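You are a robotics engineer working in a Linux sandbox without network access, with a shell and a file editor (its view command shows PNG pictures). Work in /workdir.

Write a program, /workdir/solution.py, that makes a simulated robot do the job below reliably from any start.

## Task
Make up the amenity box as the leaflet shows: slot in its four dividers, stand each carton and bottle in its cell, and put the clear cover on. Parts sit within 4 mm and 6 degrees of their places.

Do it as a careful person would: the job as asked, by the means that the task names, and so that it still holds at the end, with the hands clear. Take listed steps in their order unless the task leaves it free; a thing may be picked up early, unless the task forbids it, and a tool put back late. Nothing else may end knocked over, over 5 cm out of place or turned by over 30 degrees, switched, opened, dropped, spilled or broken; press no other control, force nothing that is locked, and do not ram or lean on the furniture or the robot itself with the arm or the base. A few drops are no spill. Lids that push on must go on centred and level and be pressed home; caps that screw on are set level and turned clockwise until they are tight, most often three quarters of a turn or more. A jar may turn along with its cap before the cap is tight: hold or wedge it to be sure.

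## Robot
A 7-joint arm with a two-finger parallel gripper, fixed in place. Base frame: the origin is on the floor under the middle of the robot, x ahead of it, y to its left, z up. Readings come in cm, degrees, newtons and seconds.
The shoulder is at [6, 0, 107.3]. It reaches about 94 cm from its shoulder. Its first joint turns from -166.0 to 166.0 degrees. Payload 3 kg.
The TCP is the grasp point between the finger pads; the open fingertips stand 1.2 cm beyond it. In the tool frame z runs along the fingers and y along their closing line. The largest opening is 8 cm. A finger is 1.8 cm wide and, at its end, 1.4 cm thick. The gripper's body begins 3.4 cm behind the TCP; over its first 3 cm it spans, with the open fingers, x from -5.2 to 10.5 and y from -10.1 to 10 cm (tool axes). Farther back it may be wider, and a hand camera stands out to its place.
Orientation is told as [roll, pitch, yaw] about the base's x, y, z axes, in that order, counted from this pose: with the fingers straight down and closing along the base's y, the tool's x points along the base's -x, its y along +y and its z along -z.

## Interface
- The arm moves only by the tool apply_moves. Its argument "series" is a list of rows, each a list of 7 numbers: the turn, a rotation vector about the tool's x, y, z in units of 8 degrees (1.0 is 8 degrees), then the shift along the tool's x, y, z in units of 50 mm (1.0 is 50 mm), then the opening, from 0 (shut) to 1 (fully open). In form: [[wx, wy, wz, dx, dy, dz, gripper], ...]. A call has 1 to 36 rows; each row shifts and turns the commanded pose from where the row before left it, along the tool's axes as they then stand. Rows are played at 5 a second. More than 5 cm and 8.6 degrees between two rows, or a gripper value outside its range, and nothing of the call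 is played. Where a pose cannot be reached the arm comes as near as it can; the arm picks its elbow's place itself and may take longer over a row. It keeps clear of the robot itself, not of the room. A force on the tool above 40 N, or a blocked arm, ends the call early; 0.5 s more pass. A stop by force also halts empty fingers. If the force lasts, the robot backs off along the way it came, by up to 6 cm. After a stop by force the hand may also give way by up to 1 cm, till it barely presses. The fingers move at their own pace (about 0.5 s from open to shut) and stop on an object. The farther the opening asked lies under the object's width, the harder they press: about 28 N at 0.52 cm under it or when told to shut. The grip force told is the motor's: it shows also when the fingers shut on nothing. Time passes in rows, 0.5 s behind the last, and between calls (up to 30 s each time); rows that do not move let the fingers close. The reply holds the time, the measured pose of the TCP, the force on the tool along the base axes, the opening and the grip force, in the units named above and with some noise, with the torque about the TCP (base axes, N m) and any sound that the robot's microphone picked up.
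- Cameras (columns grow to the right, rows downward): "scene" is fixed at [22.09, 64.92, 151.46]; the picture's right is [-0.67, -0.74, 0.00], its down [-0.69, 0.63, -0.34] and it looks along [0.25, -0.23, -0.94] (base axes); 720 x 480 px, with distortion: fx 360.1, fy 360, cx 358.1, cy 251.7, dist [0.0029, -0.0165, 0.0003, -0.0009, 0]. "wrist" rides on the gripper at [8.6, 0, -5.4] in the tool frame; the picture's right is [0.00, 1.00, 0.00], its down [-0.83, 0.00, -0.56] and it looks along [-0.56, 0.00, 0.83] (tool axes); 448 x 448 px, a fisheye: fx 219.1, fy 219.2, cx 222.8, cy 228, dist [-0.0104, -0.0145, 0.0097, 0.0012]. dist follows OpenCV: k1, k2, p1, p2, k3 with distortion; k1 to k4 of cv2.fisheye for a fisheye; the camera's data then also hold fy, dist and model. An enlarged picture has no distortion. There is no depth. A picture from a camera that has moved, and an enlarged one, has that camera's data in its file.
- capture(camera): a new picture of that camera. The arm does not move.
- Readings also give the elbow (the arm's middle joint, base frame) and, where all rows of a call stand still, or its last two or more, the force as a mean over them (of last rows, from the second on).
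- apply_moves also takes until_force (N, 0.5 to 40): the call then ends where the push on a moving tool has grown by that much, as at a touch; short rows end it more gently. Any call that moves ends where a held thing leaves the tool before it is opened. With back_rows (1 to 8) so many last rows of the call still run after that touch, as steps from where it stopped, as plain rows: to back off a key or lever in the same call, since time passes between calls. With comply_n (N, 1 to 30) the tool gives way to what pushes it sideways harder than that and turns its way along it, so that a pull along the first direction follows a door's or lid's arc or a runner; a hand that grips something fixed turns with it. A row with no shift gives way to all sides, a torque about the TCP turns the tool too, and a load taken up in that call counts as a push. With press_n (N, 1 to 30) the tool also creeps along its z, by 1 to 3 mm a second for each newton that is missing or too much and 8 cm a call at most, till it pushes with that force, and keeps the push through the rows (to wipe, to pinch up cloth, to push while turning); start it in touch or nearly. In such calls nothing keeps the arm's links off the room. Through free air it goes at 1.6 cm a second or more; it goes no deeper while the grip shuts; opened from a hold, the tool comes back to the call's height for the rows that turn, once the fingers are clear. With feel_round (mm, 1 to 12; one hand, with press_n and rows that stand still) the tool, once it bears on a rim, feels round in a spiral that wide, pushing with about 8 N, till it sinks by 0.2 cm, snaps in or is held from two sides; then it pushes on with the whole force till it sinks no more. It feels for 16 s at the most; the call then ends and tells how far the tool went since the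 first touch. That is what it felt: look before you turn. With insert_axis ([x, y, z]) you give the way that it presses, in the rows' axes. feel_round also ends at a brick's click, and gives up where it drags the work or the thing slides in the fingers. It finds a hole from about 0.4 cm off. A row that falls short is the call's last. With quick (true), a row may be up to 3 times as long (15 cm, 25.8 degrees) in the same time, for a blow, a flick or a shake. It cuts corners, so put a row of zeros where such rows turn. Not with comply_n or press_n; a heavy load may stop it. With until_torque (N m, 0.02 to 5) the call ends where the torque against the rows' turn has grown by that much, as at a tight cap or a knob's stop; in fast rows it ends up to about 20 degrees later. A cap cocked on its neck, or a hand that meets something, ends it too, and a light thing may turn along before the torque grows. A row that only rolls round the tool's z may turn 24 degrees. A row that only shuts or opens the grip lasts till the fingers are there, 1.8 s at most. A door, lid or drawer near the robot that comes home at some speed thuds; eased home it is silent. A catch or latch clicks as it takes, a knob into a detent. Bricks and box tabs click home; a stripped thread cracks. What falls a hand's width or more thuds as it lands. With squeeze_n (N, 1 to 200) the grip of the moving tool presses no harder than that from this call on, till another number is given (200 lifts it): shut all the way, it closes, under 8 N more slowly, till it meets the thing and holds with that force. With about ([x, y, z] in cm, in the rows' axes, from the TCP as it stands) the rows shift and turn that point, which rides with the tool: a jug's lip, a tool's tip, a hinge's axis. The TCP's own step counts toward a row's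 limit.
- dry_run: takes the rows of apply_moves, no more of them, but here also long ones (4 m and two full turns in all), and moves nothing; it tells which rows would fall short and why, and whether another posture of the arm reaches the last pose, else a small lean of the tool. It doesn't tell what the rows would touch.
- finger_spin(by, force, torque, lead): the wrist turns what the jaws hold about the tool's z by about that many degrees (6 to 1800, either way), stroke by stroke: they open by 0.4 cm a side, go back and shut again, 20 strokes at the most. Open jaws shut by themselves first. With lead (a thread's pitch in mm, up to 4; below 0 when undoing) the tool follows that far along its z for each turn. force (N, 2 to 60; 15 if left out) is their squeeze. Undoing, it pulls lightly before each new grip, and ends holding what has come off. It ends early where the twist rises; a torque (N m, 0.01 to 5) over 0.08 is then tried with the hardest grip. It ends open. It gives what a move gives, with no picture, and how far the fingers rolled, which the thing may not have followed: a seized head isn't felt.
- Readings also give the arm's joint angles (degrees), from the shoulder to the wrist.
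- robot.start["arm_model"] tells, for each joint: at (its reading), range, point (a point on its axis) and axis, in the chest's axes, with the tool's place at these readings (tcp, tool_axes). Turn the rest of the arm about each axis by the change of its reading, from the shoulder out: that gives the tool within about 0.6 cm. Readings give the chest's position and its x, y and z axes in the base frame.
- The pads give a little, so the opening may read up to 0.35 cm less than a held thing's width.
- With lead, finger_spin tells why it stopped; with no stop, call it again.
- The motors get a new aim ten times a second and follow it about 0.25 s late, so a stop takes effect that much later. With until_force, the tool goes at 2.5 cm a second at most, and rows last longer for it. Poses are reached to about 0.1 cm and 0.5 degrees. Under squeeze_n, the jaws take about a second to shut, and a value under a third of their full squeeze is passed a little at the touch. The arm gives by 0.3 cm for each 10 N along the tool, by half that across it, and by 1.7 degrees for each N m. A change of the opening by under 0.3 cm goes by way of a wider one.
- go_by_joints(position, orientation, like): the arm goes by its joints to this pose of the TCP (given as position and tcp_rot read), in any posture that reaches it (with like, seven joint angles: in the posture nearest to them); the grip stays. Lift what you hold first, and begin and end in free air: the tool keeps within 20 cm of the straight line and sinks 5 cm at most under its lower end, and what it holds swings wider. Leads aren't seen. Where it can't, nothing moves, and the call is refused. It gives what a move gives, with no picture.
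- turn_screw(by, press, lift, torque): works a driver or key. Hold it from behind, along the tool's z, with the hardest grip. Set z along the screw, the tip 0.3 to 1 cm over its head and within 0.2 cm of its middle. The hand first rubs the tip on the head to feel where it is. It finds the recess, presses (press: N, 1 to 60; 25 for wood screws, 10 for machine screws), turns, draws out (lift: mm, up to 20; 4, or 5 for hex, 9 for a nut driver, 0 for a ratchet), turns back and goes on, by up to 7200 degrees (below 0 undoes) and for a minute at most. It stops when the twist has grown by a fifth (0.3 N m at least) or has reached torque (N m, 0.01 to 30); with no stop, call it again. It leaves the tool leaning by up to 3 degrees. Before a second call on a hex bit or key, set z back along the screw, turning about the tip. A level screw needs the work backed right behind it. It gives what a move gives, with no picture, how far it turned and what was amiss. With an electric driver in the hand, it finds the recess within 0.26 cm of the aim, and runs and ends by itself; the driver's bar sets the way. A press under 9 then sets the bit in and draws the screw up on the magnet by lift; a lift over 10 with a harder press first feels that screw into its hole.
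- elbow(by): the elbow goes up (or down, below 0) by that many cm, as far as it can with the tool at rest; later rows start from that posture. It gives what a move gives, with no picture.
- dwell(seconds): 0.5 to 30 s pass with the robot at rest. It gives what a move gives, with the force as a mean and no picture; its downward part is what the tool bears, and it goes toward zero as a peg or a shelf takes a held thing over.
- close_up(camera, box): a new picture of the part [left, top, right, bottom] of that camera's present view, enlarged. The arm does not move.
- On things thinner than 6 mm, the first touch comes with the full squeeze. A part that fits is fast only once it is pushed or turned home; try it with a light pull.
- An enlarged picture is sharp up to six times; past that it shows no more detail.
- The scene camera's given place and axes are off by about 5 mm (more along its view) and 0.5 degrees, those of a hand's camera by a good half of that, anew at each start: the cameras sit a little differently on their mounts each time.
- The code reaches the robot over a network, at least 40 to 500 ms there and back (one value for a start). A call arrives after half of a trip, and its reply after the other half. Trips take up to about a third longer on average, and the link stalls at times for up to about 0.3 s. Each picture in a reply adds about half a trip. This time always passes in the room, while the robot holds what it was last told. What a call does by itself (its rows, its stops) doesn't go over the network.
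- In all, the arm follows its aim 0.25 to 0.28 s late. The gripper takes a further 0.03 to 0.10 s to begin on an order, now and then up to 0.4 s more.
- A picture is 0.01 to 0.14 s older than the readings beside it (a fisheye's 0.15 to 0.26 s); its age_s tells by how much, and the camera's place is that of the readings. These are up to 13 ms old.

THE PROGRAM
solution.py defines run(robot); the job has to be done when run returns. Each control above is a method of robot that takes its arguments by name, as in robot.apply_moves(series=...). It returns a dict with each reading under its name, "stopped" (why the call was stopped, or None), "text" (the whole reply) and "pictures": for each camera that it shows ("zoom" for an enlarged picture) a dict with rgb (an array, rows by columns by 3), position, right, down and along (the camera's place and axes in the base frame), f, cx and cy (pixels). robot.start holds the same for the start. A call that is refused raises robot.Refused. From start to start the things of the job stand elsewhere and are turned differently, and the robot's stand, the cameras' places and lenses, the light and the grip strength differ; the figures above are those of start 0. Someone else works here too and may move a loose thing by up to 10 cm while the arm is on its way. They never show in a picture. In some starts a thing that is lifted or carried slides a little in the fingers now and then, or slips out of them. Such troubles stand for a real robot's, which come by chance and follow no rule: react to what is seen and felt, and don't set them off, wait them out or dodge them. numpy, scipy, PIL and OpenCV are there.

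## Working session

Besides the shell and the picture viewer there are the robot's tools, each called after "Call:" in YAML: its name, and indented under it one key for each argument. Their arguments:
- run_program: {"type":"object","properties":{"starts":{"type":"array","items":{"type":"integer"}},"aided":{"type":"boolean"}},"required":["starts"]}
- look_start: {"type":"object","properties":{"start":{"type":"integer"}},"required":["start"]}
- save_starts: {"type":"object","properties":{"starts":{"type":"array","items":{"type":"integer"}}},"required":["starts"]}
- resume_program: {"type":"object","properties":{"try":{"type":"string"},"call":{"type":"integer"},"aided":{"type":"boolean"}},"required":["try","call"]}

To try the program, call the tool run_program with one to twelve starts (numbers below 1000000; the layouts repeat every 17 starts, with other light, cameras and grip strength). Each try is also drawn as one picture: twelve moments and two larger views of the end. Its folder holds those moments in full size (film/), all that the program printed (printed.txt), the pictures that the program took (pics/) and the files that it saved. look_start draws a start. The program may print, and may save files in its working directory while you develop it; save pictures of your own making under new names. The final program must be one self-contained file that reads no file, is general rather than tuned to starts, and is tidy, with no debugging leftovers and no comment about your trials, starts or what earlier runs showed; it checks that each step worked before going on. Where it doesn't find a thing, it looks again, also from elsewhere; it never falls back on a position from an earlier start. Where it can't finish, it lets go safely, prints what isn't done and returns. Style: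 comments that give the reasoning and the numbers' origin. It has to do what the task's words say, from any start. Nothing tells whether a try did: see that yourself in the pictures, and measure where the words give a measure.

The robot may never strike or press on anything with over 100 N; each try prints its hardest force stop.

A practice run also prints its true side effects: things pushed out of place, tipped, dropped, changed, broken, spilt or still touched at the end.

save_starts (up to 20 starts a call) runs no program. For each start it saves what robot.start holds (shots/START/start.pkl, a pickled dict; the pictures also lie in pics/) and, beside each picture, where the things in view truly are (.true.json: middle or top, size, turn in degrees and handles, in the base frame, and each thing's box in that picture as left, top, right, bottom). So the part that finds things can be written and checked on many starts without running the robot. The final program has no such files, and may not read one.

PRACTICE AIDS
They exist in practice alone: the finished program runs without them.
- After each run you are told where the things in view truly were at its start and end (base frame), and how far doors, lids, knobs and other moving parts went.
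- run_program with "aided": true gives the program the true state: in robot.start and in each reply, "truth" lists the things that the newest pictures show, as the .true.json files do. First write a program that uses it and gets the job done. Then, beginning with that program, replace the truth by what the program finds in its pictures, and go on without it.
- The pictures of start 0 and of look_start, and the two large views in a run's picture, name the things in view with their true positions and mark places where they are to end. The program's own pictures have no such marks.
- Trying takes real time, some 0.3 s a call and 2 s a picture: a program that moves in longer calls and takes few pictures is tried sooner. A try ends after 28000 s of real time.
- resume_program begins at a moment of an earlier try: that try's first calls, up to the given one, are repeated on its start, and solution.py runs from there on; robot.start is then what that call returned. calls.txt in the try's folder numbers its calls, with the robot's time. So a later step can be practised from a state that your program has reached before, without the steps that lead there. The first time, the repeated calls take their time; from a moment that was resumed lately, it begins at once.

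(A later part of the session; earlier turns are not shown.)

```bash
kill -- -$(cat /tmp/bash_jobs.1000/3959b66cad69/pid); cd /workdir; cat src/10_geometry.py src/20_shape.py src/25_parts.py
```

```text
import collections
import contextlib
import functools
import itertools

import cv2
import numpy as np
from scipy import ndimage
from scipy.optimize import least_squares
from scipy.spatial.transform import Rotation

# ----------------------------------------------------------------------------------------------
# Poses: 4x4 matrices, lengths in cm, angles in degrees unless a name says otherwise.
# ----------------------------------------------------------------------------------------------

X, Y, Z = np.eye(3)
inverse = np.linalg.inv
rng = np.random.default_rng(0)


def pose(position=(0, 0, 0), axes=np.eye(3)):
    """One pose, or one for each row of positions."""
    T = np.zeros((*np.shape(position)[:-1], 4, 4))
    T[..., :3, :3], T[..., :3, 3], T[..., 3, 3] = axes, position, 1
    return T


def shift(x=0.0, y=0.0, z=0.0):
    return pose((x, y, z))


def turn(axis, degrees):
    return pose(axes=Rotation.from_rotvec(np.radians(degrees) * np.asarray(axis, float)).as_matrix())


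def twist(v):
    """The pose for a shift v[:3] and a rotation vector v[3:] (radians)."""
    return pose(v[:3], cv2.Rodrigues(np.asarray(v[3:], float))[0])


def untwist(T):
    return np.r_[T[:3, 3], Rotation.from_matrix(T[:3, :3]).as_rotvec()]


def apply(T, points):
    """The points moved by the pose, or by each of many."""
    return np.asarray(points, float) @ np.swapaxes(T[..., :3, :3], -1, -2) + (T[:3, 3] if T.ndim == 2 else T[:, None, :3, 3])


def unit(v):
    return v / np.maximum(np.linalg.norm(v, axis=-1, keepdims=True), 1e-9)


def wrap(degrees, period=360.0):
    return (degrees + period / 2) % period - period / 2


def heading(v):
    return np.degrees(np.arctan2(v[..., 1], v[..., 0]))


def angle(a, b):
    return float(np.degrees(np.arccos(np.clip(unit(np.asarray(a, float)) @ unit(np.asarray(b, float)), -1, 1))))


def gap(A, B):
    """Distance and angle between two poses."""
    v = untwist(inverse(A) @ B)
    return float(np.linalg.norm(v[:3])), float(np.degrees(np.linalg.norm(v[3:])))


def between(A, B, share):
    """The pose that far along the straight line and the shortest turn from A to B."""
    return A @ twist(share * untwist(inverse(A) @ B))


def spread(*axes):
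    """All combinations of the given values, one to a row."""
    return np.stack(np.meshgrid(*axes, indexing="ij"), -1).reshape(-1, len(axes))
# ----------------------------------------------------------------------------------------------
# Shapes: solids made of blocks and of cylinders on their z axis, with sample points on the edges.
# ----------------------------------------------------------------------------------------------

def block(x, y, z):
    """A block from three ranges; a single number stands for a width centred on zero."""
    return np.array([(-v / 2, v / 2) if np.isscalar(v) else sorted(v) for v in (x, y, z)], float).T


class Shape:
    ROUNDING = 0.05  # the radius of every edge, as measured in close-ups

    def __init__(self, blocks=(), cylinders=(), stripes=(), clear=False, floor=None, pitch=0.9):
        """cylinders: (radius, bottom, top); stripes: printed rectangles, as blocks without height;
        clear: the blocks hide nothing; floor: edges at this height are left out, since the contact
        shadow blurs them; pitch: the length of an edge's pieces."""
        self.blocks = np.array(blocks, float).reshape(-1, 2, 3)
        self.cylinders = list(cylinders)
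        self.clear = clear
        round_hulls = [block(a * r, b * r, (z0, z1)) for r, z0, z1 in cylinders for a, b in ((2, 1), (1, 2), (1.6, 1.6))]
        self.hulls = np.array(list(self.blocks) + round_hulls)
        self.low, self.high = self.hulls[:, 0].min(0), self.hulls[:, 1].max(0)
        self.middle, self.size = (self.low + self.high) / 2, self.high - self.low
        self.corners = spread(*zip(self.low, self.high))
        self.lever = np.hypot(np.roll(self.size, 1), np.roll(self.size, 2)) / 2  # of its corners, about each axis
        self.core = self.blocks[0].mean(0) if len(self.blocks) else self.middle  # the middle, ribs and knob aside
        rows = [row for b in self.blocks for row in self._block_edges(b, pitch)]
        rows += [row for c in cylinders for row in self._rims(*c)]
        rows = [r for r in rows if self._exposed(r[0], r[2], r[3]) and (floor is None or r[0][2] > floor + 0.01)]
        for low, high in stripes:
            for y in (low[1], high[1]):
                rows += [(np.array([x, y, high[2]]), X, Z, Z, half) for x, half in self._cuts(low[0], high[0], pitch)]
        self.point, self.tangent, self.face_a, self.face_b, self.half = map(np.array, zip(*rows))

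    @staticmethod
    def _cuts(start, end, pitch):
        """Middles and half lengths of the pieces of an edge; its rounded ends are left out."""
        start, end = start + 0.08, end - 0.08
        n = max(1, round((end - start) / pitch))
        half = (end - start) / n / 2
        return [(start + (2 * i + 1) * half, half) for i in range(n)]

    def _block_edges(self, limits, pitch):
        for along in range(3):
            a, b = (along + 1) % 3, (along + 2) % 3
            for i, j in itertools.product((0, 1), repeat=2):
                for place, half in self._cuts(*limits[:, along], pitch):
                    p = np.zeros(3)
                    p[[along, a, b]] = place, limits[i, a], limits[j, b]
                    yield p, np.eye(3)[along], np.eye(3)[a] * (2 * i - 1), np.eye(3)[b] * (2 * j - 1), half

    @staticmethod
    def _rims(radius, bottom, top, n=20):
        for a in np.arange(n) * 2 * np.pi / n:
            out = np.array([np.cos(a), np.sin(a), 0])
            for z, sign in ((bottom, -1), (top, 1)):
                yield radius * out + z * Z, np.cross(Z, out), out, sign * Z, 0.1 * radius

    def _exposed(self, p, a, b):
        """False for an edge that lies against another solid of the shape."""
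        return not self.contains(p + 0.03 * np.array([a + b, a - b, b - a])).any()

    def contains(self, points, margin=0.0):
        p = points[:, None]
        inside = ((p > self.blocks[:, 0] - margin) & (p < self.blocks[:, 1] + margin)).all(2).any(1)
        for r, z0, z1 in self.cylinders:
            inside |= ((np.hypot(points[:, 0], points[:, 1]) < r + margin)
                       & (points[:, 2] > z0 - margin) & (points[:, 2] < z1 + margin))
        return inside

    def entry(self, eye, points, margin, opaque=False):
        """How far along the rays from eye to the points (all in its frame) they meet the shape, grown by margin:
        1 at the point, and infinite if they miss. A clear shape's blocks count only if taken as opaque."""
        def slabs(blocks, rays):
            t0, t1 = ((blocks[:, i] + grow - eye) / rays[:, None] for i, grow in enumerate((-margin, margin)))
            return np.minimum(t0, t1).max(2), np.maximum(t0, t1).min(2)

        rays, first = points - eye, np.full(len(points), np.inf)
        rays = np.where(np.abs(rays) < 1e-9, 1e-9, rays)
        near = np.less(*slabs(np.array([[self.low, self.high]]), rays))[:, 0]
        rays = rays[near]
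        spans = [slabs(self.blocks if opaque or not self.clear else self.blocks[:0], rays)]
        for r, z0, z1 in self.cylinders:
            a, b = (rays[:, :2] ** 2).sum(1), rays[:, :2] @ eye[:2]
            root = np.sqrt(np.maximum(b * b - a * (eye[:2] @ eye[:2] - (r + margin) ** 2), 0))
            enter, leave = slabs(block(99, 99, (z0, z1))[None], rays)
            spans.append((np.maximum(((-b - root) / a)[:, None], enter), np.minimum(((-b + root) / a)[:, None], leave)))
        enter, leave = map(np.hstack, zip(*spans))
        first[near] = np.where((enter < leave) & (leave > 0), enter, np.inf).min(1)
        return first

    def hides(self, eye, points, margin):
        return self.entry(eye, points, margin) < 1

    def edges(self, eye):
        """Points, tangents and half lengths of the edge pieces that show from eye."""
        sight = unit(eye - self.point)
        see_a, see_b = (sight * self.face_a).sum(1), (sight * self.face_b).sum(1)
        # A rounded edge shows as a crease halfway round its fillet, or as an outline where the sight grazes it.
        middle = unit(self.face_a + self.face_b)
        graze = unit(np.cross(self.tangent, sight))
        graze *= np.sign((graze * middle).sum(1))[:, None]
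        bulge = np.where(((see_a > 0) & (see_b > 0))[:, None], middle, graze)
        printed = (self.face_a * self.face_b).sum(1) > 0.5
        point = self.point + self.ROUNDING * (bulge - self.face_a - self.face_b) * ~printed[:, None]
        # The crease before a face that is barely seen would be mistaken for the outline just behind it.
        faint = (np.minimum(see_a, see_b) > 0) & (np.minimum(see_a, see_b) < 0.1)
        index = np.flatnonzero(self.clear | ((np.maximum(see_a, see_b) > 0) & ~faint))
        point, tangent, half = [point[index]], [self.tangent[index]], [self.half[index]]
        reach = np.hypot(eye[0], eye[1])
        for r, z0, z1 in self.cylinders:
            if reach > 1.2 * r:
                for sign, (z, h) in itertools.product((1, -1), self._cuts(z0, z1, 0.4)):
                    a = np.arctan2(eye[1], eye[0]) + sign * np.arccos(r / reach)
                    point.append([[r * np.cos(a), r * np.sin(a), z]])
                    tangent.append([Z])
                    half.append([h])
        point, tangent, half = np.concatenate(point), np.concatenate(tangent), np.concatenate(half)
        shown = ~self.hides(eye, point, -self.ROUNDING * 0.9)
        return point[shown], tangent[shown], half[shown]
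# ----------------------------------------------------------------------------------------------
# The kit. Sizes were measured by fitting blocks to close-ups from many sides. Each part's frame
# has its origin under its middle, x along its length and z up.
# ----------------------------------------------------------------------------------------------

BASE, FLOOR, RIM = 1.0, 1.2, 3.4  # heights of the box's base plate, of the floor inside and of its walls
INNER_X, INNER_Y = 9.6, 4.0  # half its inner length and width; the front, with the short cells, is -y
WALL = 0.5
PLAIN_Y, GROOVED_Y = 1.73, -0.72  # slots of the long dividers
SHORT_XS = (-3.65, 3.05)  # slots of the short dividers
PARTITION_X = 6.5  # the low fixed wall between the bottles
SLOT, RIB = 0.47, 0.31  # width of a slot; width and depth of the ribs that form it
SHEET, SHEET_HEIGHT = 0.4, 3.2  # thickness and height of the dividers
RACK_FLOOR, CLIP_TOP = 0.6, 1.6
CLIPS = [shift(s * x, y, RACK_FLOOR) for x, y in ((7.0, 3.5), (7.0, 0.0), (5.0, -3.5)) for s in (1, -1)]
TIP = 1.2  # how far the fingertips stand beyond the TCP
FULL_OPENING = 8.0


def rib_pair(middle):
    return [(middle + s * SLOT / 2, middle + s * (SLOT / 2 + RIB)) for s in (1, -1)]


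def box_shape():
    up = (BASE, RIM)
    blocks = [block(22.9, 11.25, (0, BASE)), block(2 * INNER_X, 2 * INNER_Y, (BASE, FLOOR)),
              block((PARTITION_X - 0.15, PARTITION_X + 0.15), (-INNER_Y, -1.05), (BASE, 2.6))]
    for s in (1, -1):
        blocks.append(block(2 * (INNER_X + WALL), (s * INNER_Y, s * (INNER_Y + WALL)), up))
        blocks.append(block((s * INNER_X, s * (INNER_X + WALL)), 2 * INNER_Y, up))
        blocks += [block((s * INNER_X, s * (INNER_X - 0.3)), y, up) for y in rib_pair(PLAIN_Y) + rib_pair(GROOVED_Y)]
    blocks += [block(x, (-INNER_Y, 0.3 - INNER_Y), up) for middle in SHORT_XS for x in rib_pair(middle)]
    return Shape(blocks, floor=0)


def divider_shape(length, grooves=()):
    up = (0, SHEET_HEIGHT)
    ribs = [block(x, (-SHEET / 2 - 0.3, -SHEET / 2), up) for middle in grooves for x in rib_pair(middle)]
    return Shape([block(length, SHEET, up)] + ribs, pitch=min(0.6, length / 9))


def carton_shape(length, width, height):
    return Shape([block(length, width, (0, height))], stripes=[block(length, 0.18 * width, (height, height))], pitch=0.7)


def rack_shape():
    return Shape([block(20.0, 10.0, (0, RACK_FLOOR))]
                 + [block((x - 0.93, x + 0.93), (y + s * 0.26, y + s * 0.9), (RACK_FLOOR, CLIP_TOP))
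                    for x, y, _ in (T[:3, 3] for T in CLIPS) for s in (1, -1)], floor=0)


BOX = box_shape()
PLAIN, GROOVED, SHORT = divider_shape(19.12), divider_shape(19.12, SHORT_XS), divider_shape(3.0)
DENTAL, SHOWER_CAP, SEWING_KIT = carton_shape(18.3, 1.8, 4.0), carton_shape(5.5, 2.3, 4.6), carton_shape(6.1, 2.3, 4.6)
CARTONS = DENTAL, SHOWER_CAP, SEWING_KIT
BOTTLE = Shape(cylinders=[(1.33, 0, 3.92), (1.05, 3.92, 5.9)])
COVER = Shape([block(21.0, 9.8, (0, 6.77))], [(0.66, 6.77, 7.63), (1.17, 7.63, 8.8)], clear=True)
RACK = rack_shape()
IN_RACK = [shift(x, y, RACK_FLOOR) for x, y in ((0, 3.5), (0, 0), (-5, -3.5), (5, -3.5))]  # the four dividers, in order
FULL_RACK = Shape([*RACK.blocks, *[b + T[:3, 3] for s, T in zip((PLAIN, GROOVED, SHORT, SHORT), IN_RACK) for b in s.blocks]], floor=0)
# An A3 board; its frame has the origin in the middle of its lower edge, z up the face and y into it.
LEAFLET = Shape([block(42.0, (0, 0.3), (0, 29.7))], pitch=3.0)
LEAFLET_LEAN = 15.0
# What to keep clear of: 3 mm more in front for the doubt in its place, and its prop behind.
LEAFLET_BULK = np.array([block(42.6, (-0.3, 0.3), (0, 30)), block(20.0, (0, 12), (0, 22))])


def hand_blocks(opening):
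    """The hand in the tool's frame, within the sizes given for it, as the scene camera shows it from the side:
    the body, the block on its back, the camera with its bracket, the wrist, and last the tapering fingers."""
    blocks = [block(5.4, 20.2, (-10.0, -3.4)), block((-5.3, 0), 4.4, (-8.7, -4.7)), block((7.0, 10.5), 4.6, (-6.4, -5.0)),
              block((0, 11.4), 4.6, (-10.5, -6.4)), block(11.0, 11.0, (-30.0, -10.0))]
    for s in (1, -1):
        pad = s * opening / 2
        blocks += [block(1.8, (pad, pad + s * 1.4), (-0.6, TIP)), block(2.1, (pad + s * 0.3, pad + s * 2.6), (-3.4, -0.6))]
    return np.array(blocks)


@functools.lru_cache(maxsize=None)
def hand_shape(opening):
    """What of the hand stands in its own camera's way: the fingers, and the body as far as its rounded edge shows."""
    return Shape([block((-3.2, 1.4), 20.2, (-10.0, -3.4)), *hand_blocks(opening)[-4:]], pitch=50)
```

```bash
cd /workdir; cat src/40_arm.py src/80_main.py
```

```text
# ----------------------------------------------------------------------------------------------
# The arm: reach, clearance and moves.
# ----------------------------------------------------------------------------------------------

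DOWN = np.diag([-1.0, 1.0, -1.0])  # the tool's axes at orientation [0, 0, 0]
# From the arm model: the wrist lies 20.7 behind the TCP and 8.8 off the tool's axis, and gets
# 71.9 from the shoulder; 0.9 of that is kept back, since a straight elbow steers badly.
WRIST_BACK, WRIST_ASIDE, MAX_STRETCH = 20.7, 8.8, 71.0
SPIN_RANGE = (-112.0, 202.0)  # the last joint's range less 7 degrees, as the hand's yaw against the arm's heading


class Trouble(Exception):
    """A step did not work out; the caller looks again and decides."""


def tool_pose(position, yaw, lean=(0, 0, 0)):
    """Fingers down and leaned by a rotation vector (degrees), then turned till the camera looks toward yaw."""
    return pose(position, turn(Z, yaw)[:3, :3] @ Rotation.from_rotvec(lean, degrees=True).as_matrix() @ DOWN)


def yaw_of(T):
    """The yaw that tool_pose takes to give T."""
    x, z = -T[..., :3, 0], -T[..., :3, 2]
    return heading(x - x[..., 2:] / (1.0001 + z[..., 2:]) * z)


def lean_of(T):
    """The lean that tool_pose takes to give T."""
    return turn(Z, -yaw_of(T))[:3, :3] @ unit(np.cross(-Z, T[:3, 2])) * angle(-Z, T[:3, 2])


def solid_blocks(blocks, poses):
    """Middles, axes and half sizes of the blocks at each of the poses."""
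    poses = np.reshape(poses, (-1, 4, 4))
    middles = np.einsum("kij,nj->kni", poses[:, :3, :3], blocks.mean(1)) + poses[:, None, :3, 3]
    halves = (blocks[:, 1] - blocks[:, 0]) / 2
    return middles.reshape(-1, 3), np.repeat(poses[:, :3, :3], len(blocks), 0), np.tile(halves, (len(poses), 1))


class Obstacles:
    def __init__(self, solids):
        """solids: (blocks, pose) pairs."""
        self.middles, self.axes, self.halves = map(np.concatenate, zip(*[solid_blocks(*s) for s in solids]))
        self.extents = np.einsum("nij,nj->ni", np.abs(self.axes), self.halves)

    def gaps(self, blocks, poses, enough=1.0):
        """The least gap to the blocks at each of the poses, below zero where they overlap; gaps over enough are not told
        apart. It is the widest separation along the 15 axes that can part two blocks, so it never overstates."""
        middles, axes, halves = solid_blocks(blocks, poses)
        extents = np.einsum("nij,nj->ni", np.abs(axes), halves)
        i, j = np.nonzero((np.abs(middles[:, None] - self.middles) - extents[:, None] - self.extents).max(2) < enough)
        gaps = np.full(len(middles) // len(blocks), float(enough))
        if len(i):
            a, b = axes[i].transpose(0, 2, 1), self.axes[j].transpose(0, 2, 1)
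            ways = np.concatenate([a, b, unit(np.cross(a[:, :, None], b[:, None]).reshape(-1, 9, 3) + 1e-7)], 1)
            apart = (np.abs(ways @ (middles[i] - self.middles[j])[..., None]) - np.abs(ways @ axes[i]) @ halves[i][..., None]
                     - np.abs(ways @ self.axes[j]) @ self.halves[j][..., None])
            np.minimum.at(gaps, i // len(blocks), apart.max((1, 2)))
        return gaps

    def clearance(self, blocks, poses, enough=1.0):
        return self.gaps(blocks, poses, enough).min()


class Arm:
    def __init__(self, robot):
        self.robot = robot
        self.shoulder = np.array(robot.start["chest position"]) + robot.start["arm_model"]["point"][0]
        self.grip = float(np.clip(robot.start["gripper_width"] / FULL_OPENING, 0, 1))
        self.bias = np.eye(4)
        self.take(robot.start)

    def take(self, reply):
        self.reply = reply
        axes = Rotation.from_euler("xyz", reply["tcp_rot"], degrees=True).as_matrix() @ DOWN
        self.at = pose(reply["position"], axes) @ self.bias
        self.scatter = np.eye(4)
        self.opening = reply["gripper_width"]
        self.force = np.array(reply.get("mean force", reply["contact_force"]), float)
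        return reply

    def correct(self, T):
        """The readings stray up to 1 mm from the pose that a picture tells, which is the one that the parts are seen from."""
        self.bias, self.at = self.bias @ inverse(self.at) @ T, T

    # Where the hand can be. These take whole arrays of points or poses too.

    def polar(self, point):
        """Distance and heading from the shoulder's axis."""
        v = point[..., :2] - self.shoulder[:2]
        return np.linalg.norm(v, axis=-1), heading(v)

    def around(self, radius, bearing, z):
        return np.r_[self.shoulder[:2] + radius * turn(Z, bearing)[:2, 0], z]

    def stretch(self, T):
        """How far the wrist has to be from the shoulder, at the least."""
        x, y, z = np.einsum("...ij,...i->j...", T[..., :3, :3], self.shoulder - T[..., :3, 3])
        return np.hypot(np.hypot(x, y) - WRIST_ASIDE, z + WRIST_BACK)

    def spin(self, T):
        middle = np.mean(SPIN_RANGE)
        return middle + wrap(yaw_of(T) - self.polar(T[..., :3, 3])[1] - middle)

    def reaches(self, T):
        stretch, spin = self.stretch(T), self.spin(T)
        return (stretch > 25) & (stretch < MAX_STRETCH) & (spin > SPIN_RANGE[0]) & (spin < SPIN_RANGE[1])

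    def swing(self, A, B):
        """Poses from A to B, with the hand spinning the way that its last joint allows. The line is straight,
        which keeps a load over the dresser, unless it is long enough to cut in toward the robot."""
        ends = np.array([[*T[:3, 3], *self.polar(T[:3, 3]), self.spin(T), *lean_of(T)] for T in (A, B)])
        change = ends[1] - ends[0]
        n = int(max(gap(A, B)[0] / 3.5, abs(change[4] + change[5]) / 7.5, np.linalg.norm(change[6:]) / 5)) + 1
        return [tool_pose((x, y, z) if abs(change[4]) < 75 else self.around(r, bearing, z), bearing + spin, lean)
                for x, y, z, r, bearing, spin, *lean in ends[0] + np.linspace(0, 1, n + 1)[1:, None] * change]

    # Moves.

    def rows(self, path, step, sweep=8.0):
        """Rows from the measured pose through the poses of path, by at most step cm and sweep degrees,
        each with the pose that it leads to."""
        rows, last = [], self.at @ self.scatter
        for goal in path:
            distance, degrees = gap(last, goal)
            n = max(1, int(np.ceil(max(distance / step, degrees / sweep))))
            stops = [between(last, goal, i / n) for i in range(n + 1)]
            for A, B in zip(stops, stops[1:]):
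                v = untwist(inverse(A) @ B)
                rows.append(([*(np.degrees(v[3:]) / 8).tolist(), *(v[:3] / 5).tolist(), self.grip], B))
            last = goal
        return rows

    def still(self, n):
        return [[0.0] * 6 + [self.grip]] * n

    def play(self, rows, **options):
        return self.take(self.robot.apply_moves(series=rows, **options))

    def follow(self, path, step=4.0, rest=0, exact=True, **options):
        """Moves through the poses and rests for that many rows. False if a stop ended it; a row that
        merely falls short is no stop, so an exact move's arrival is checked too."""
        while len(path):
            rows = self.rows(path, step)
            now, later = rows[:32], rows[32:]
            if self.play([row for row, _ in now] + self.still(0 if later else rest), **options)["stopped"]:
                return False
            distance, degrees = gap(self.at, now[-1][1])
            if exact and (distance > 0.8 or degrees > 3):
                raise Trouble(f"the arm ended {distance:.1f} cm and {degrees:.0f} degrees from its aim")
            # Friction scatters each landing by about 0.5 mm; making up for all of that would double the next one's.
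            limits = np.repeat([0.06, np.radians(0.2)], 3)
            self.scatter = twist(np.clip(0.6 * untwist(inverse(self.at) @ now[-1][1]), -limits, limits))
            path = [T for _, T in later]
        return True

    def set_opening(self, width, **options):
        self.grip = float(np.clip(width / FULL_OPENING, 0, 1))
        self.play(self.still(1), **options)
# ----------------------------------------------------------------------------------------------
# The job.
# ----------------------------------------------------------------------------------------------

MAX_STEPS = 30  # for one part: it takes two if all goes well, and up to six more to recover from a fall
MAX_REPEATS = 4  # of the same trouble with one part


class Packer(Handler):
    def advance(self, part):
        """Takes the next step toward having the part in its place, whatever state things are in."""
        doubtful = [t for t in (self.box, part.holder, part) if t and t.lost]
        if self.rack.lost and part in self.parts[:len(IN_RACK)]:
            doubtful = [self.rack]
        if doubtful:
            self.search(doubtful[0])
        elif self.load:
            self.unload(part)
        elif part.holder is self.box:
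            self.look_in(part)
        elif plan := self.plan_dragging():
            self.drag_box(*plan)
        else:
            self.perform(self.next_move(part))

    def perform(self, move):
        part, (_, T, holder) = move.part, move.berth
        place = holder and inverse(holder.pose) @ T
        note("MOVE", part.name, move.grasp.tool[:3, 3], f"w{move.grasp.span:.1f}/{move.opening:.1f}", lean_of(part.pose @ move.grasp.tool)[:2], lean_of(T @ move.grasp.tool)[:2], holder and holder.name, T[2, :3].round())  #D
        if not self.load:
            self.pick(part, move.grasp, move.opening)
            if self.grasp is not move.grasp:  # it turned square in the jaws, so the plan no longer holds
                return
        if holder:
            self.put_in(holder, place)
        else:
            self.set_down(T)
        if holder is not self.box and not self.look_for(part, part.pose, 4):
            part.holder, part.lost = None, True
            raise Trouble(f"the {part.name} did not stay where it was set down")

    def unload(self, wanted=None):
        """Plans anew for the part in the hand: on toward the box if it is wanted and the grasp allows, else to any berth."""
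        part, held = self.load
        part.pose = self.arm.at @ held
        takes = [(0, self.grasp._replace(tool=inverse(held)), self.arm.opening)]
        move = (part is wanted and not self.jammed and self.plan(part, takes=takes)
                or self.choose(part, takes, self.berths(part, [*part.rests(), (3, part.grounded(part.pose))])))
        if not move:
            raise Trouble(f"there is nowhere to set the {part.name} down")
        self.perform(move)

    def attempt(self, step, *arguments):
        """Takes the step. Returns what went wrong, if anything did."""
        try:
            step(*arguments)
        except (Trouble, self.robot.Refused) as trouble:
            print(f"Setback: {trouble}")
            return str(trouble)
        return None

    def pack(self, part):
        troubles = collections.Counter()
        for _ in range(MAX_STEPS):
            troubles.update(filter(None, [self.attempt(self.advance, part)]))
            if part.packed or MAX_REPEATS in troubles.values():
                break
        note("==", part.name, part.packed, self.arm.reply["clock"])  #D
        return part.packed

    def prepare(self):
        """Finds every thing, as the hand has to steer clear of them all."""
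        if all(self.attempt(self.survey) for _ in range(3)):
            return False
        save(self, "survey")  #D
        for thing in (self.rack, *self.parts[len(IN_RACK):]):
            for _ in range(2):
                if thing.lost:
                    self.attempt(self.search, thing)
        return True

    def work(self):
        dividers, contents, cover = self.parts[:len(IN_RACK)], self.parts[len(IN_RACK):-1], self.parts[-1]
        if not (self.prepare() and all(map(self.pack, dividers))):
            return
        for part in contents:
            if not self.pack(part):  # the others can still go in, once it is known what is in their way
                if self.load and self.attempt(self.unload):
                    return
                if part.lost:
                    self.attempt(self.search, part)
        if all(part.packed for part in contents):
            self.pack(cover)

    def finish(self):
        """Sets down whatever is still held, and draws the hand back clear of everything."""
        for _ in range(2):
            if self.load:
                self.attempt(self.unload)
        if not self.load:
            self.arm.grip = 1.0
        bearing = self.arm.polar(self.arm.at[:3, 3])[1]
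        self.attempt(self.go, tool_pose(self.arm.around(50, bearing, self.ground + 25), bearing))


def run(robot):
    packer = Packer(robot)
    packer.work()
    packer.finish()
    undone = [part.name for part in packer.parts if not part.packed]
    print(f"Not in place: {', '.join(undone)}." if undone else "The box is made up.")
```

```bash
cd /workdir; cat src/60_plan.py
```

```text
# ----------------------------------------------------------------------------------------------
# Choosing a grasp that suits both where a part is and where it is to go.
# ----------------------------------------------------------------------------------------------

LET_GO = 0.8  # how much the jaws open to let go
# A finger is too thick for the gap beside a carton, so a carton is let go once it is well inside its cell,
# and slides the rest of the way: this far at the most.
MAX_SLIDE = 1.8
MAX_BERTH = 81.0  # from the shoulder: as far as the fingers reach pointing straight down
HAND_CORNERS = np.concatenate([spread(*b.T) for b in hand_blocks(0)])

# tool: the tool's pose in the part's frame. span, width: the most and the least that the part may measure between
# the pads, which differ if they meet it askew. thin: the fingertips have to feel for what the part lies on.
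Grasp = collections.namedtuple("Grasp", "tool span width thin cost")
# A place to put a part: in the box, in the rack, or (with no holder) on the dresser.
Berth = collections.namedtuple("Berth", "cost pose holder")
Move = collections.namedtuple("Move", "part grasp opening berth")


@contextlib.contextmanager
def supposing(things, **state):
    """Changes what is known of the things while a plan is tried out."""
    before = [dict(vars(t)) for t in things]
    for thing in things:
        vars(thing).update(state)
    try:
        yield
    finally:
        for thing, was in zip(things, before):
            vars(thing).update(was)


def withdrawn(T, by):
    """The tool's pose T moved up along its pads."""
    return pose(by * unit(Z - T[:3, 1] * T[2, 1])) @ T


def holds(shape):
    """Where a shape can be held: a frame with z toward the hand and y the jaws' closing line, the shape's
    width there, how far the fingers have room below the frame, and a cost."""
    if shape.cylinders:
        for yaw in range(0, 360, 15):  # by the cap or knob; the camera sees past the cover only if that hangs crosswise
            cost = 3 * abs(np.cos(np.radians(yaw))) * (shape is COVER)
            yield turn(Z, yaw) @ shift(z=shape.high[2]), 2 * shape.cylinders[-1][0], 1.7, cost
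        if shape is BOTTLE:  # from the side, with the pads over its axis
            (body, _, _), (cap, _, _) = shape.cylinders
            for yaw, (radius, z), side in itertools.product(range(0, 360, 15), ((body, 2.7), (cap, 5.5)), (0, 180)):
                yield turn(Z, yaw) @ shift(0.6, 0, z) @ turn(Y, 90) @ turn(Z, side), 2 * radius, 0.6 + body, abs(z - 3) / 3
        return
    low, high = shape.blocks[0]
    for up, across in itertools.product((X, Y, Z, -X, -Y, -Z), repeat=2):
        axes = np.c_[np.cross(across, up), across, up]
        length, width, height = (high - low) @ np.abs(axes)
        if not across @ up and width < FULL_OPENING - 1.5:
            end = max(length / 2 - 1.2, 0)
            for offset in {s * min(step, end) for step in np.arange(0, 10, 1.5) for s in (1, -1)}:
                unseen = length / 2 + offset > 10.8  # its end would lie past the camera's view
                cost = np.hypot(offset, max(0, height - 5) / 2) / 3 + width / 2 + 2 * unseen
                yield pose(shape.core, axes) @ shift(offset, 0, height / 2), width, height, cost


def only_pads_touch(shape, grasp):
    """Not the hand's body, nor a finger a rib or the bottle's shoulder, even if the hand lands 2.5 mm off."""
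    return Obstacles([(shape.hulls, np.eye(4))]).clearance(hand_blocks(grasp.span + 0.4) + block(0.5, 0, 0.5), grasp.tool, 0.1) > 0


@functools.lru_cache(maxsize=None)
def square_grasps(shape):
    """The pads lie flat on the part, and the hand may pitch in the plane between them. The fingertips reach
    1.5 cm down the part, the height of the pads, or 1.1 where the hand has to stay higher."""
    stances = [(1.5, 0), (1.1, 0)] + [(1.5 + p / 300, s * p) for p in (10, 20, 30, 37, 45, 53, 60) for s in (1, -1)]
    grasps = []
    for (top, width, height, cost), (depth, pitch) in itertools.product(holds(shape), stances):
        dip = TIP * np.cos(np.radians(pitch)) + 0.9 * abs(np.sin(np.radians(pitch)))  # of the fingers' lowest corner
        tool = top @ tool_pose(max(TIP - depth, dip + 0.12 - height) * Z, 0, pitch * Y)
        grasps.append(Grasp(tool, width, width, height < 1, cost + (depth < 1.5)))
    return [grasp for grasp in grasps if only_pads_touch(shape, grasp)]


def random_tools(part, count):
    """Poses of the tool in the part's frame: from above, leaning by up to 40 degrees each way, the pads inside it."""
    low, high = part.shape.blocks[0]
    yaws = heading(footing(part.pose)[:3, 0]) + 90 * rng.integers(4, size=count) + rng.uniform(-45, 45, count) * rng.integers(2, size=count)
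    leans = rng.uniform(-40, 40, (count, 3)) * (rng.random((count, 3)) < [0.6, 0.6, 0])
    turns = Rotation.from_rotvec(yaws[:, None] * Z, degrees=True) * Rotation.from_rotvec(leans, degrees=True)
    axes = part.pose[:3, :3].T @ turns.as_matrix() @ DOWN
    return pose(rng.uniform(low, high, (count, 3)) - rng.random((count, 1)) * axes[:, :, 2], axes)


def rough_grasps(shape, tools):
    """For a block that is too far off or too hemmed in to be taken squarely: those of the tool's poses in which
    the pads would meet opposite faces of it. The jaws then either turn it square or hold it askew."""
    half, every = np.diff(shape.blocks[0], axis=0)[0] / 2, np.arange(len(tools))
    axes, places = tools[:, :3, :3], tools[:, :3, 3] - shape.core
    # Lines from pad to pad, kept 2 mm inside their outline; the first and last to meet the block give the contacts.
    starts = places[:, None] + spread(np.linspace(-0.7, 0.7, 6), [0], np.linspace(-0.5, TIP - 0.2, 7)) @ axes.transpose(0, 2, 1)
    way = axes[:, :, 1] + 1e-9
    t0, t1 = ((limit - starts) / way[:, None] for limit in (-half, half))
    enter, leave = np.minimum(t0, t1).max(2), np.maximum(t0, t1).min(2)
    hit = enter < leave
    first, last = np.where(hit, enter, 99).argmin(1), np.where(hit, leave, -99).argmax(1)
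    enter, leave = enter[every, first], leave[every, last]
    chords = starts[every, last] - starts[every, first] + (leave - enter)[:, None] * way
    askew = np.degrees(np.arccos(np.minimum(1, (np.abs(way) * (np.abs(chords) > 1.7 * half)).max(1))))
    places += (enter + leave)[:, None] / 2 * way
    costs = askew / 5 + 3 * (1 - hit.mean(1)) + np.linalg.norm(places, axis=1) / 3
    return [Grasp(pose(places[i] + shape.core, axes[i]), leave[i] - enter[i] + 0.2, 2 * half.min(), half.min() < 0.5, costs[i])
            for i in np.flatnonzero((hit.sum(1) > 3) & (askew < 60) & (leave - enter < FULL_OPENING - 1.5))]


class Planner(Bench):
    spoilt = ()  # poses of the hand at which something went wrong

    def strain(self, hands, slide=0.0):
        """For each pose of the hand, a cost for leaning and for nearing the arm's limits there or over it. It is
        infinite beyond those, more than slide deep in the dresser, and where the wrist would come down to the
        dresser: with a lean over 72 degrees, or the fingers pointing more outward than down."""
        arm, places, down = self.arm, hands[..., :3, 3], -hands[..., 2, 2]
        outward = (hands[..., :2, 2] * unit(places[..., :2] - arm.shoulder[:2])).sum(-1)
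        lowest = places[..., 2] + (hands[..., 2, :3] @ HAND_CORNERS.T).min(-1)
        lean = np.degrees(np.arccos(np.clip(down, -1, 1)))
        # The lean's cost grows faster than the lean, so that a regrasp's right angle is shared between its two ends.
        cost = (lean / 30 + (lean / 36) ** 2 + ((arm.spin(hands) - np.mean(SPIN_RANGE)) / 140) ** 4
                + np.maximum(0, arm.stretch(hands) - MAX_STRETCH + 2) / 2)
        for T in self.spoilt:  # within about 1 cm and 6 degrees
            cost = cost + 4 * (np.abs(hands - T) < [0.1, 0.1, 0.1, 1.0]).all((-2, -1))
        allowed = (lean < 72) & (outward < down + 0.02) & (lowest + slide > self.ground)
        return np.where(allowed & arm.reaches(hands) & arm.reaches(raised(hands, 8)), cost, np.inf)

    def room(self, obstacles, T, opening):
        """The hand's clearance on the way down to T; the last 2 mm are left to the sense of touch."""
        return obstacles.clearance(hand_blocks(opening), [withdrawn(T, z) for z in (0.2, 1.5, 4, 7)])

    def slide_for(self, obstacles, T, width, most):
        """How far over T the hand has to let go so as to touch nothing; infinite if that is more than most."""
        for slide in np.arange(0, most + 0.01, 0.15):
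            if obstacles.clearance(hand_blocks(width + LET_GO), raised(T, slide), 0.2) > 0.1:
                return slide if self.room(obstacles, raised(T, slide), width + LET_GO) > 0.1 else np.inf
        return np.inf

    def takes(self, part, options, least=0.2, count=500):
        """Up to count (cost, grasp, opening) with which the hand gets round the part where it is, with the least
        clearance given, cheapest first."""
        obstacles, takes = self.obstacles(part), []
        loose = Obstacles(self.solids(part, self.box, self.rack))
        hands = part.pose @ np.reshape([grasp.tool for grasp in options], (-1, 4, 4))
        costs = self.strain(hands) + [grasp.cost for grasp in options]
        for i in np.argsort(costs)[:np.isfinite(costs).sum()]:
            grasp = options[i]
            if obstacles.clearance(hand_blocks(grasp.span + 0.7), withdrawn(hands[i], 0.2), 0.2) < least:
                continue
            if grasp.span > grasp.width and not (only_pads_touch(part.shape, grasp)  # and they close on no other part
                                                 and loose.clearance(block(1.8, grasp.span, (-0.6, TIP))[None], hands[i]) > 0.1):
                continue
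            for tightness, play in enumerate((1.8, 1.2, 0.7)):
                opening = min(grasp.span + play, FULL_OPENING)
                room = self.room(obstacles, hands[i], opening)
                if room > least:
                    takes.append((costs[i] + tightness + 2 * max(0, 0.9 - room), grasp, opening))
                    break
            if len(takes) == count:
                break
        return sorted(takes, key=lambda take: take[0])

    def rough_takes(self, part):
        """As takes, by rough grasps. They are drawn at random, and then again round the best so far."""
        takes = []
        for _ in range(3):
            if takes:
                noise = rng.normal(0, [0.5, 0, 0.25, 0.05, 0.08, 0.08], (2000, 6))
                tools = np.array([grasp.tool for _, grasp, _ in takes])[rng.integers(min(len(takes), 30), size=len(noise))]
                tools = tools @ pose(noise[:, :3], Rotation.from_rotvec(noise[:, 3:]).as_matrix())
            else:
                tools = random_tools(part, 300000)
            grasps = rough_grasps(part.shape, tools[np.isfinite(self.strain(part.pose @ tools))][:10000])
            takes = sorted(takes + self.takes(part, grasps, 0.1, 60), key=lambda take: take[0])
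        return takes

    def choose(self, part, takes, berths):
        """The cheapest Move, or None. The costs only add up, so a pair is dropped as soon as it cannot win."""
        obstacles, best, least = self.obstacles(part), None, np.inf
        poses, prices = np.array([berth.pose for berth in berths]), np.array([berth.cost for berth in berths])
        for taking, grasp, opening in takes if berths else ():
            hands, most = poses @ grasp.tool, 0.3 if grasp.span == grasp.width else 1.0
            costs = taking + prices + self.strain(hands, most)
            for i in np.argsort(costs)[:40]:
                if costs[i] >= least:
                    break
                cost = costs[i] + 1.5 * self.slide_for(obstacles, hands[i], grasp.span, MAX_SLIDE if berths[i].holder is self.box else most)
                if cost < least:
                    best, least = Move(part, grasp, opening, berths[i]), cost
        return best

    def places(self, part):
        """The part's place in the box, each way round that looks the same."""
        return [Berth(0, T, self.box) for T in part.alike(self.box.pose @ part.place)]

    def berths(self, part, rests, reserved=()):
        """Where the part can wait as in one of the (regrasps, pose) rests: in the rack's clips if it is thin enough,
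        or on the dresser, well within the arm's reach and with room round it. reserved: more solids to stay clear of."""
        top, (length, depth) = self.top
        grid = top @ pose(spread(np.arange(-length, length, 2), np.arange(-depth, depth, 1.5), [0]))
        grid = grid[self.arm.polar(grid[:, :3, 3])[0] < MAX_BERTH]
        berths = []
        for (rank, rest), holder in itertools.product(rests, (self.rack, None)):
            corners = apply(rest, part.shape.corners)
            length, width, height = np.ptp(corners, axis=0)
            if holder and width < 1 and not holder.lost:
                spots = holder.pose @ (IN_RACK[:2] if length > FULL_OPENING else CLIPS)
            elif not holder and height < 12 * width:  # it stands as long as it is set down within 5 degrees
                spots = np.concatenate([grid @ turn(Z, yaw) for yaw in range(0, 180, 15)])
                spots = spots[self.on_dresser(part.shape, spots @ rest, 2)]
            else:
                continue
            bulks = [(b if len(b) < 3 else np.array([[b.min((0, 1)), b.max((0, 1))]]), T) for b, T in self.solids(part, holder)]
            obstacles = Obstacles([*bulks, *reserved])
            room = 8 + obstacles.gaps(np.array([[corners.min(0) - 8, corners.max(0) + 8]]), spots, 2)
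            # The fingers want 2.5 cm of room, and a leaning hand all it can get.
            costs = (3 + np.linalg.norm(spots[:, :3, 3] - part.pose[:3, 3], axis=1) / 10 + 3 * np.maximum(0, 2.5 - room)
                     + rank * (9 - room / 3) + np.maximum(0, self.arm.polar(spots[:, :3, 3])[0] - 75) / 2)
            drawn = np.argsort(costs + rng.exponential(6, len(costs)))  # mostly cheap ones, but from all over
            berths += [Berth(costs[i], spots[i] @ way, holder) for i in drawn[room[drawn] > 1.1][:400] for way in (rest, turn(Z, 180) @ rest)]
        return berths

    def plan(self, part, stops=3, reserved=(), takes=None):
        """The first Move on a way into the box by as few stops as will do, and that many at the most; or None.
        With solids to get out of the way of, it is a move to a stop."""
        takes = takes or self.takes(part, square_grasps(part.shape))
        # In the hand a long divider shows only edge on, so the fit along its slots rests on its being taken up level.
        unsure = part.shape in (PLAIN, GROOVED) and abs(part.pose[2, 0]) > 0.03
        if not (reserved or unsure) and (move := self.choose(part, takes, self.places(part))):
            return move
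        for later in range(stops if takes else 0):
            berths = self.berths(part, [rest for rest in part.rests() if rest[0] <= later], reserved)
            for _ in range(4):
                if not (move := self.choose(part, takes, berths)):
                    break
                with supposing([part], pose=move.berth.pose, holder=None):
                    if self.plan(part, later):
                        return move
                berths = [b for b in berths if not np.less(gap(b.pose, move.berth.pose), (6, 50)).all()]
        return None

    def plan_fishing(self, part):
        """A Move that lifts the part out by a rough grasp and lays it, just as it is, where there is room."""
        if part.shape.cylinders:
            return None
        return self.choose(part, self.rough_takes(part), self.berths(part, [(part.pose[2, 2] < 0.9, part.grounded(part.pose))]))

    def plan_clearing(self, part, planner):
        """A Move that takes another loose part out of the way of the one that the planner would make without them."""
        near = Obstacles([(part.shape.hulls, part.pose)]).clearance
        loose = [p for p in self.standing([part]) if p in self.parts and p.holder is not self.box and near(p.shape.hulls, p.pose, 12) < 12]
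        with supposing(loose, lost=True):
            move = planner(part)
        if move:
            hands = [(hand_blocks(move.opening), withdrawn(T @ move.grasp.tool, z)) for T in (part.pose, move.berth.pose) for z in (0, 3)]
            room = Obstacles(hands).clearance
            for other in sorted(loose, key=lambda p: room(p.shape.hulls, p.pose)):
                if room(other.shape.hulls, other.pose) < 0.5:
                    # The only other slot that takes the grooved divider is its own.
                    if move := self.plan(other, 0) if other.shape is GROOVED else self.plan(other, 2, hands):
                        return move
        return None

    def next_move(self, part):
        for planner in (self.plan, self.plan_fishing):
            if move := planner(part) or self.plan_clearing(part, planner):
                return move
        part.lost = True
        raise Trouble(f"there is no way to take hold of the {part.name}")

    def roomier_box(self):
        """The least shift and turn of the box that lets the hand pass the leaflet at each place still to be filled;
        None if it passes already, or if nothing near is free. The box stays within 4 cm and 15 degrees."""
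        leaflet = Obstacles([(LEAFLET_BULK, self.leaflet.pose)])
        others = Obstacles(self.solids(self.box, *[p for p in self.parts if p.holder is self.box]))
        hands = [[p.place @ tool_pose((0, 0, p.shape.high[2] - 0.3), yaw) for yaw in (0, 180)]
                 for p in self.parts if not p.packed and p.shape in (PLAIN, GROOVED, DENTAL)]
        moves = spread(np.arange(-3, 3.1, 0.5), np.arange(-4, 4.1, 0.5), np.arange(-15, 16, 5))
        costs = np.hypot(moves[:, 0], moves[:, 1]) + np.abs(moves[:, 2]) / 8
        for room in (0.8, 0.3):
            for x, y, yaw in moves[np.argsort(costs)]:
                T = self.box.pose @ shift(x, y) @ turn(Z, yaw)
                if all(max(leaflet.clearance(hand_blocks(3), T @ H) for H in pair) > 0.3 + room / 2 * any((x, y, yaw)) for pair in hands):
                    if not any((x, y, yaw)):
                        return None
                    if np.hypot(x, y) <= 4 and self.on_dresser(BOX, T, 1) and others.clearance(BOX.hulls[:1], T) > room:
                        return T
        return None

    def plan_dragging(self):
        """If the box needs more room: where to, and the tool's pose on one of its long walls with the jaws' opening."""
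        goal = self.roomier_box()
        if goal is None:
            return None
        obstacles = self.obstacles(self.box, *[p for p in self.parts if p.holder is self.box])
        inside = Obstacles([(p.shape.hulls, p.pose) for p in self.parts if p.holder is self.box] + [(BOX.hulls[:2], self.box.pose)])
        tools = [tool_pose((x, side * (INNER_Y + WALL / 2), RIM - 0.3), yaw)
                 for x in (0, -1.5, 1, -6.5, 4.8) for side in (-1, 1) for yaw in (0, 180)]  # clear of the ribs
        for opening in (WALL + 1.4, WALL + 0.7):
            for tool in sorted(tools, key=lambda tool: self.strain(self.box.pose @ tool) + abs(tool[0, 3]) / 3):
                if (all(self.strain(T @ tool) < np.inf and self.room(obstacles, T @ tool, opening) > 0.3 for T in (self.box.pose, goal))
                        and self.room(inside, self.box.pose @ tool, opening) > 0.2):
                    return goal, tool, opening
        return None
```

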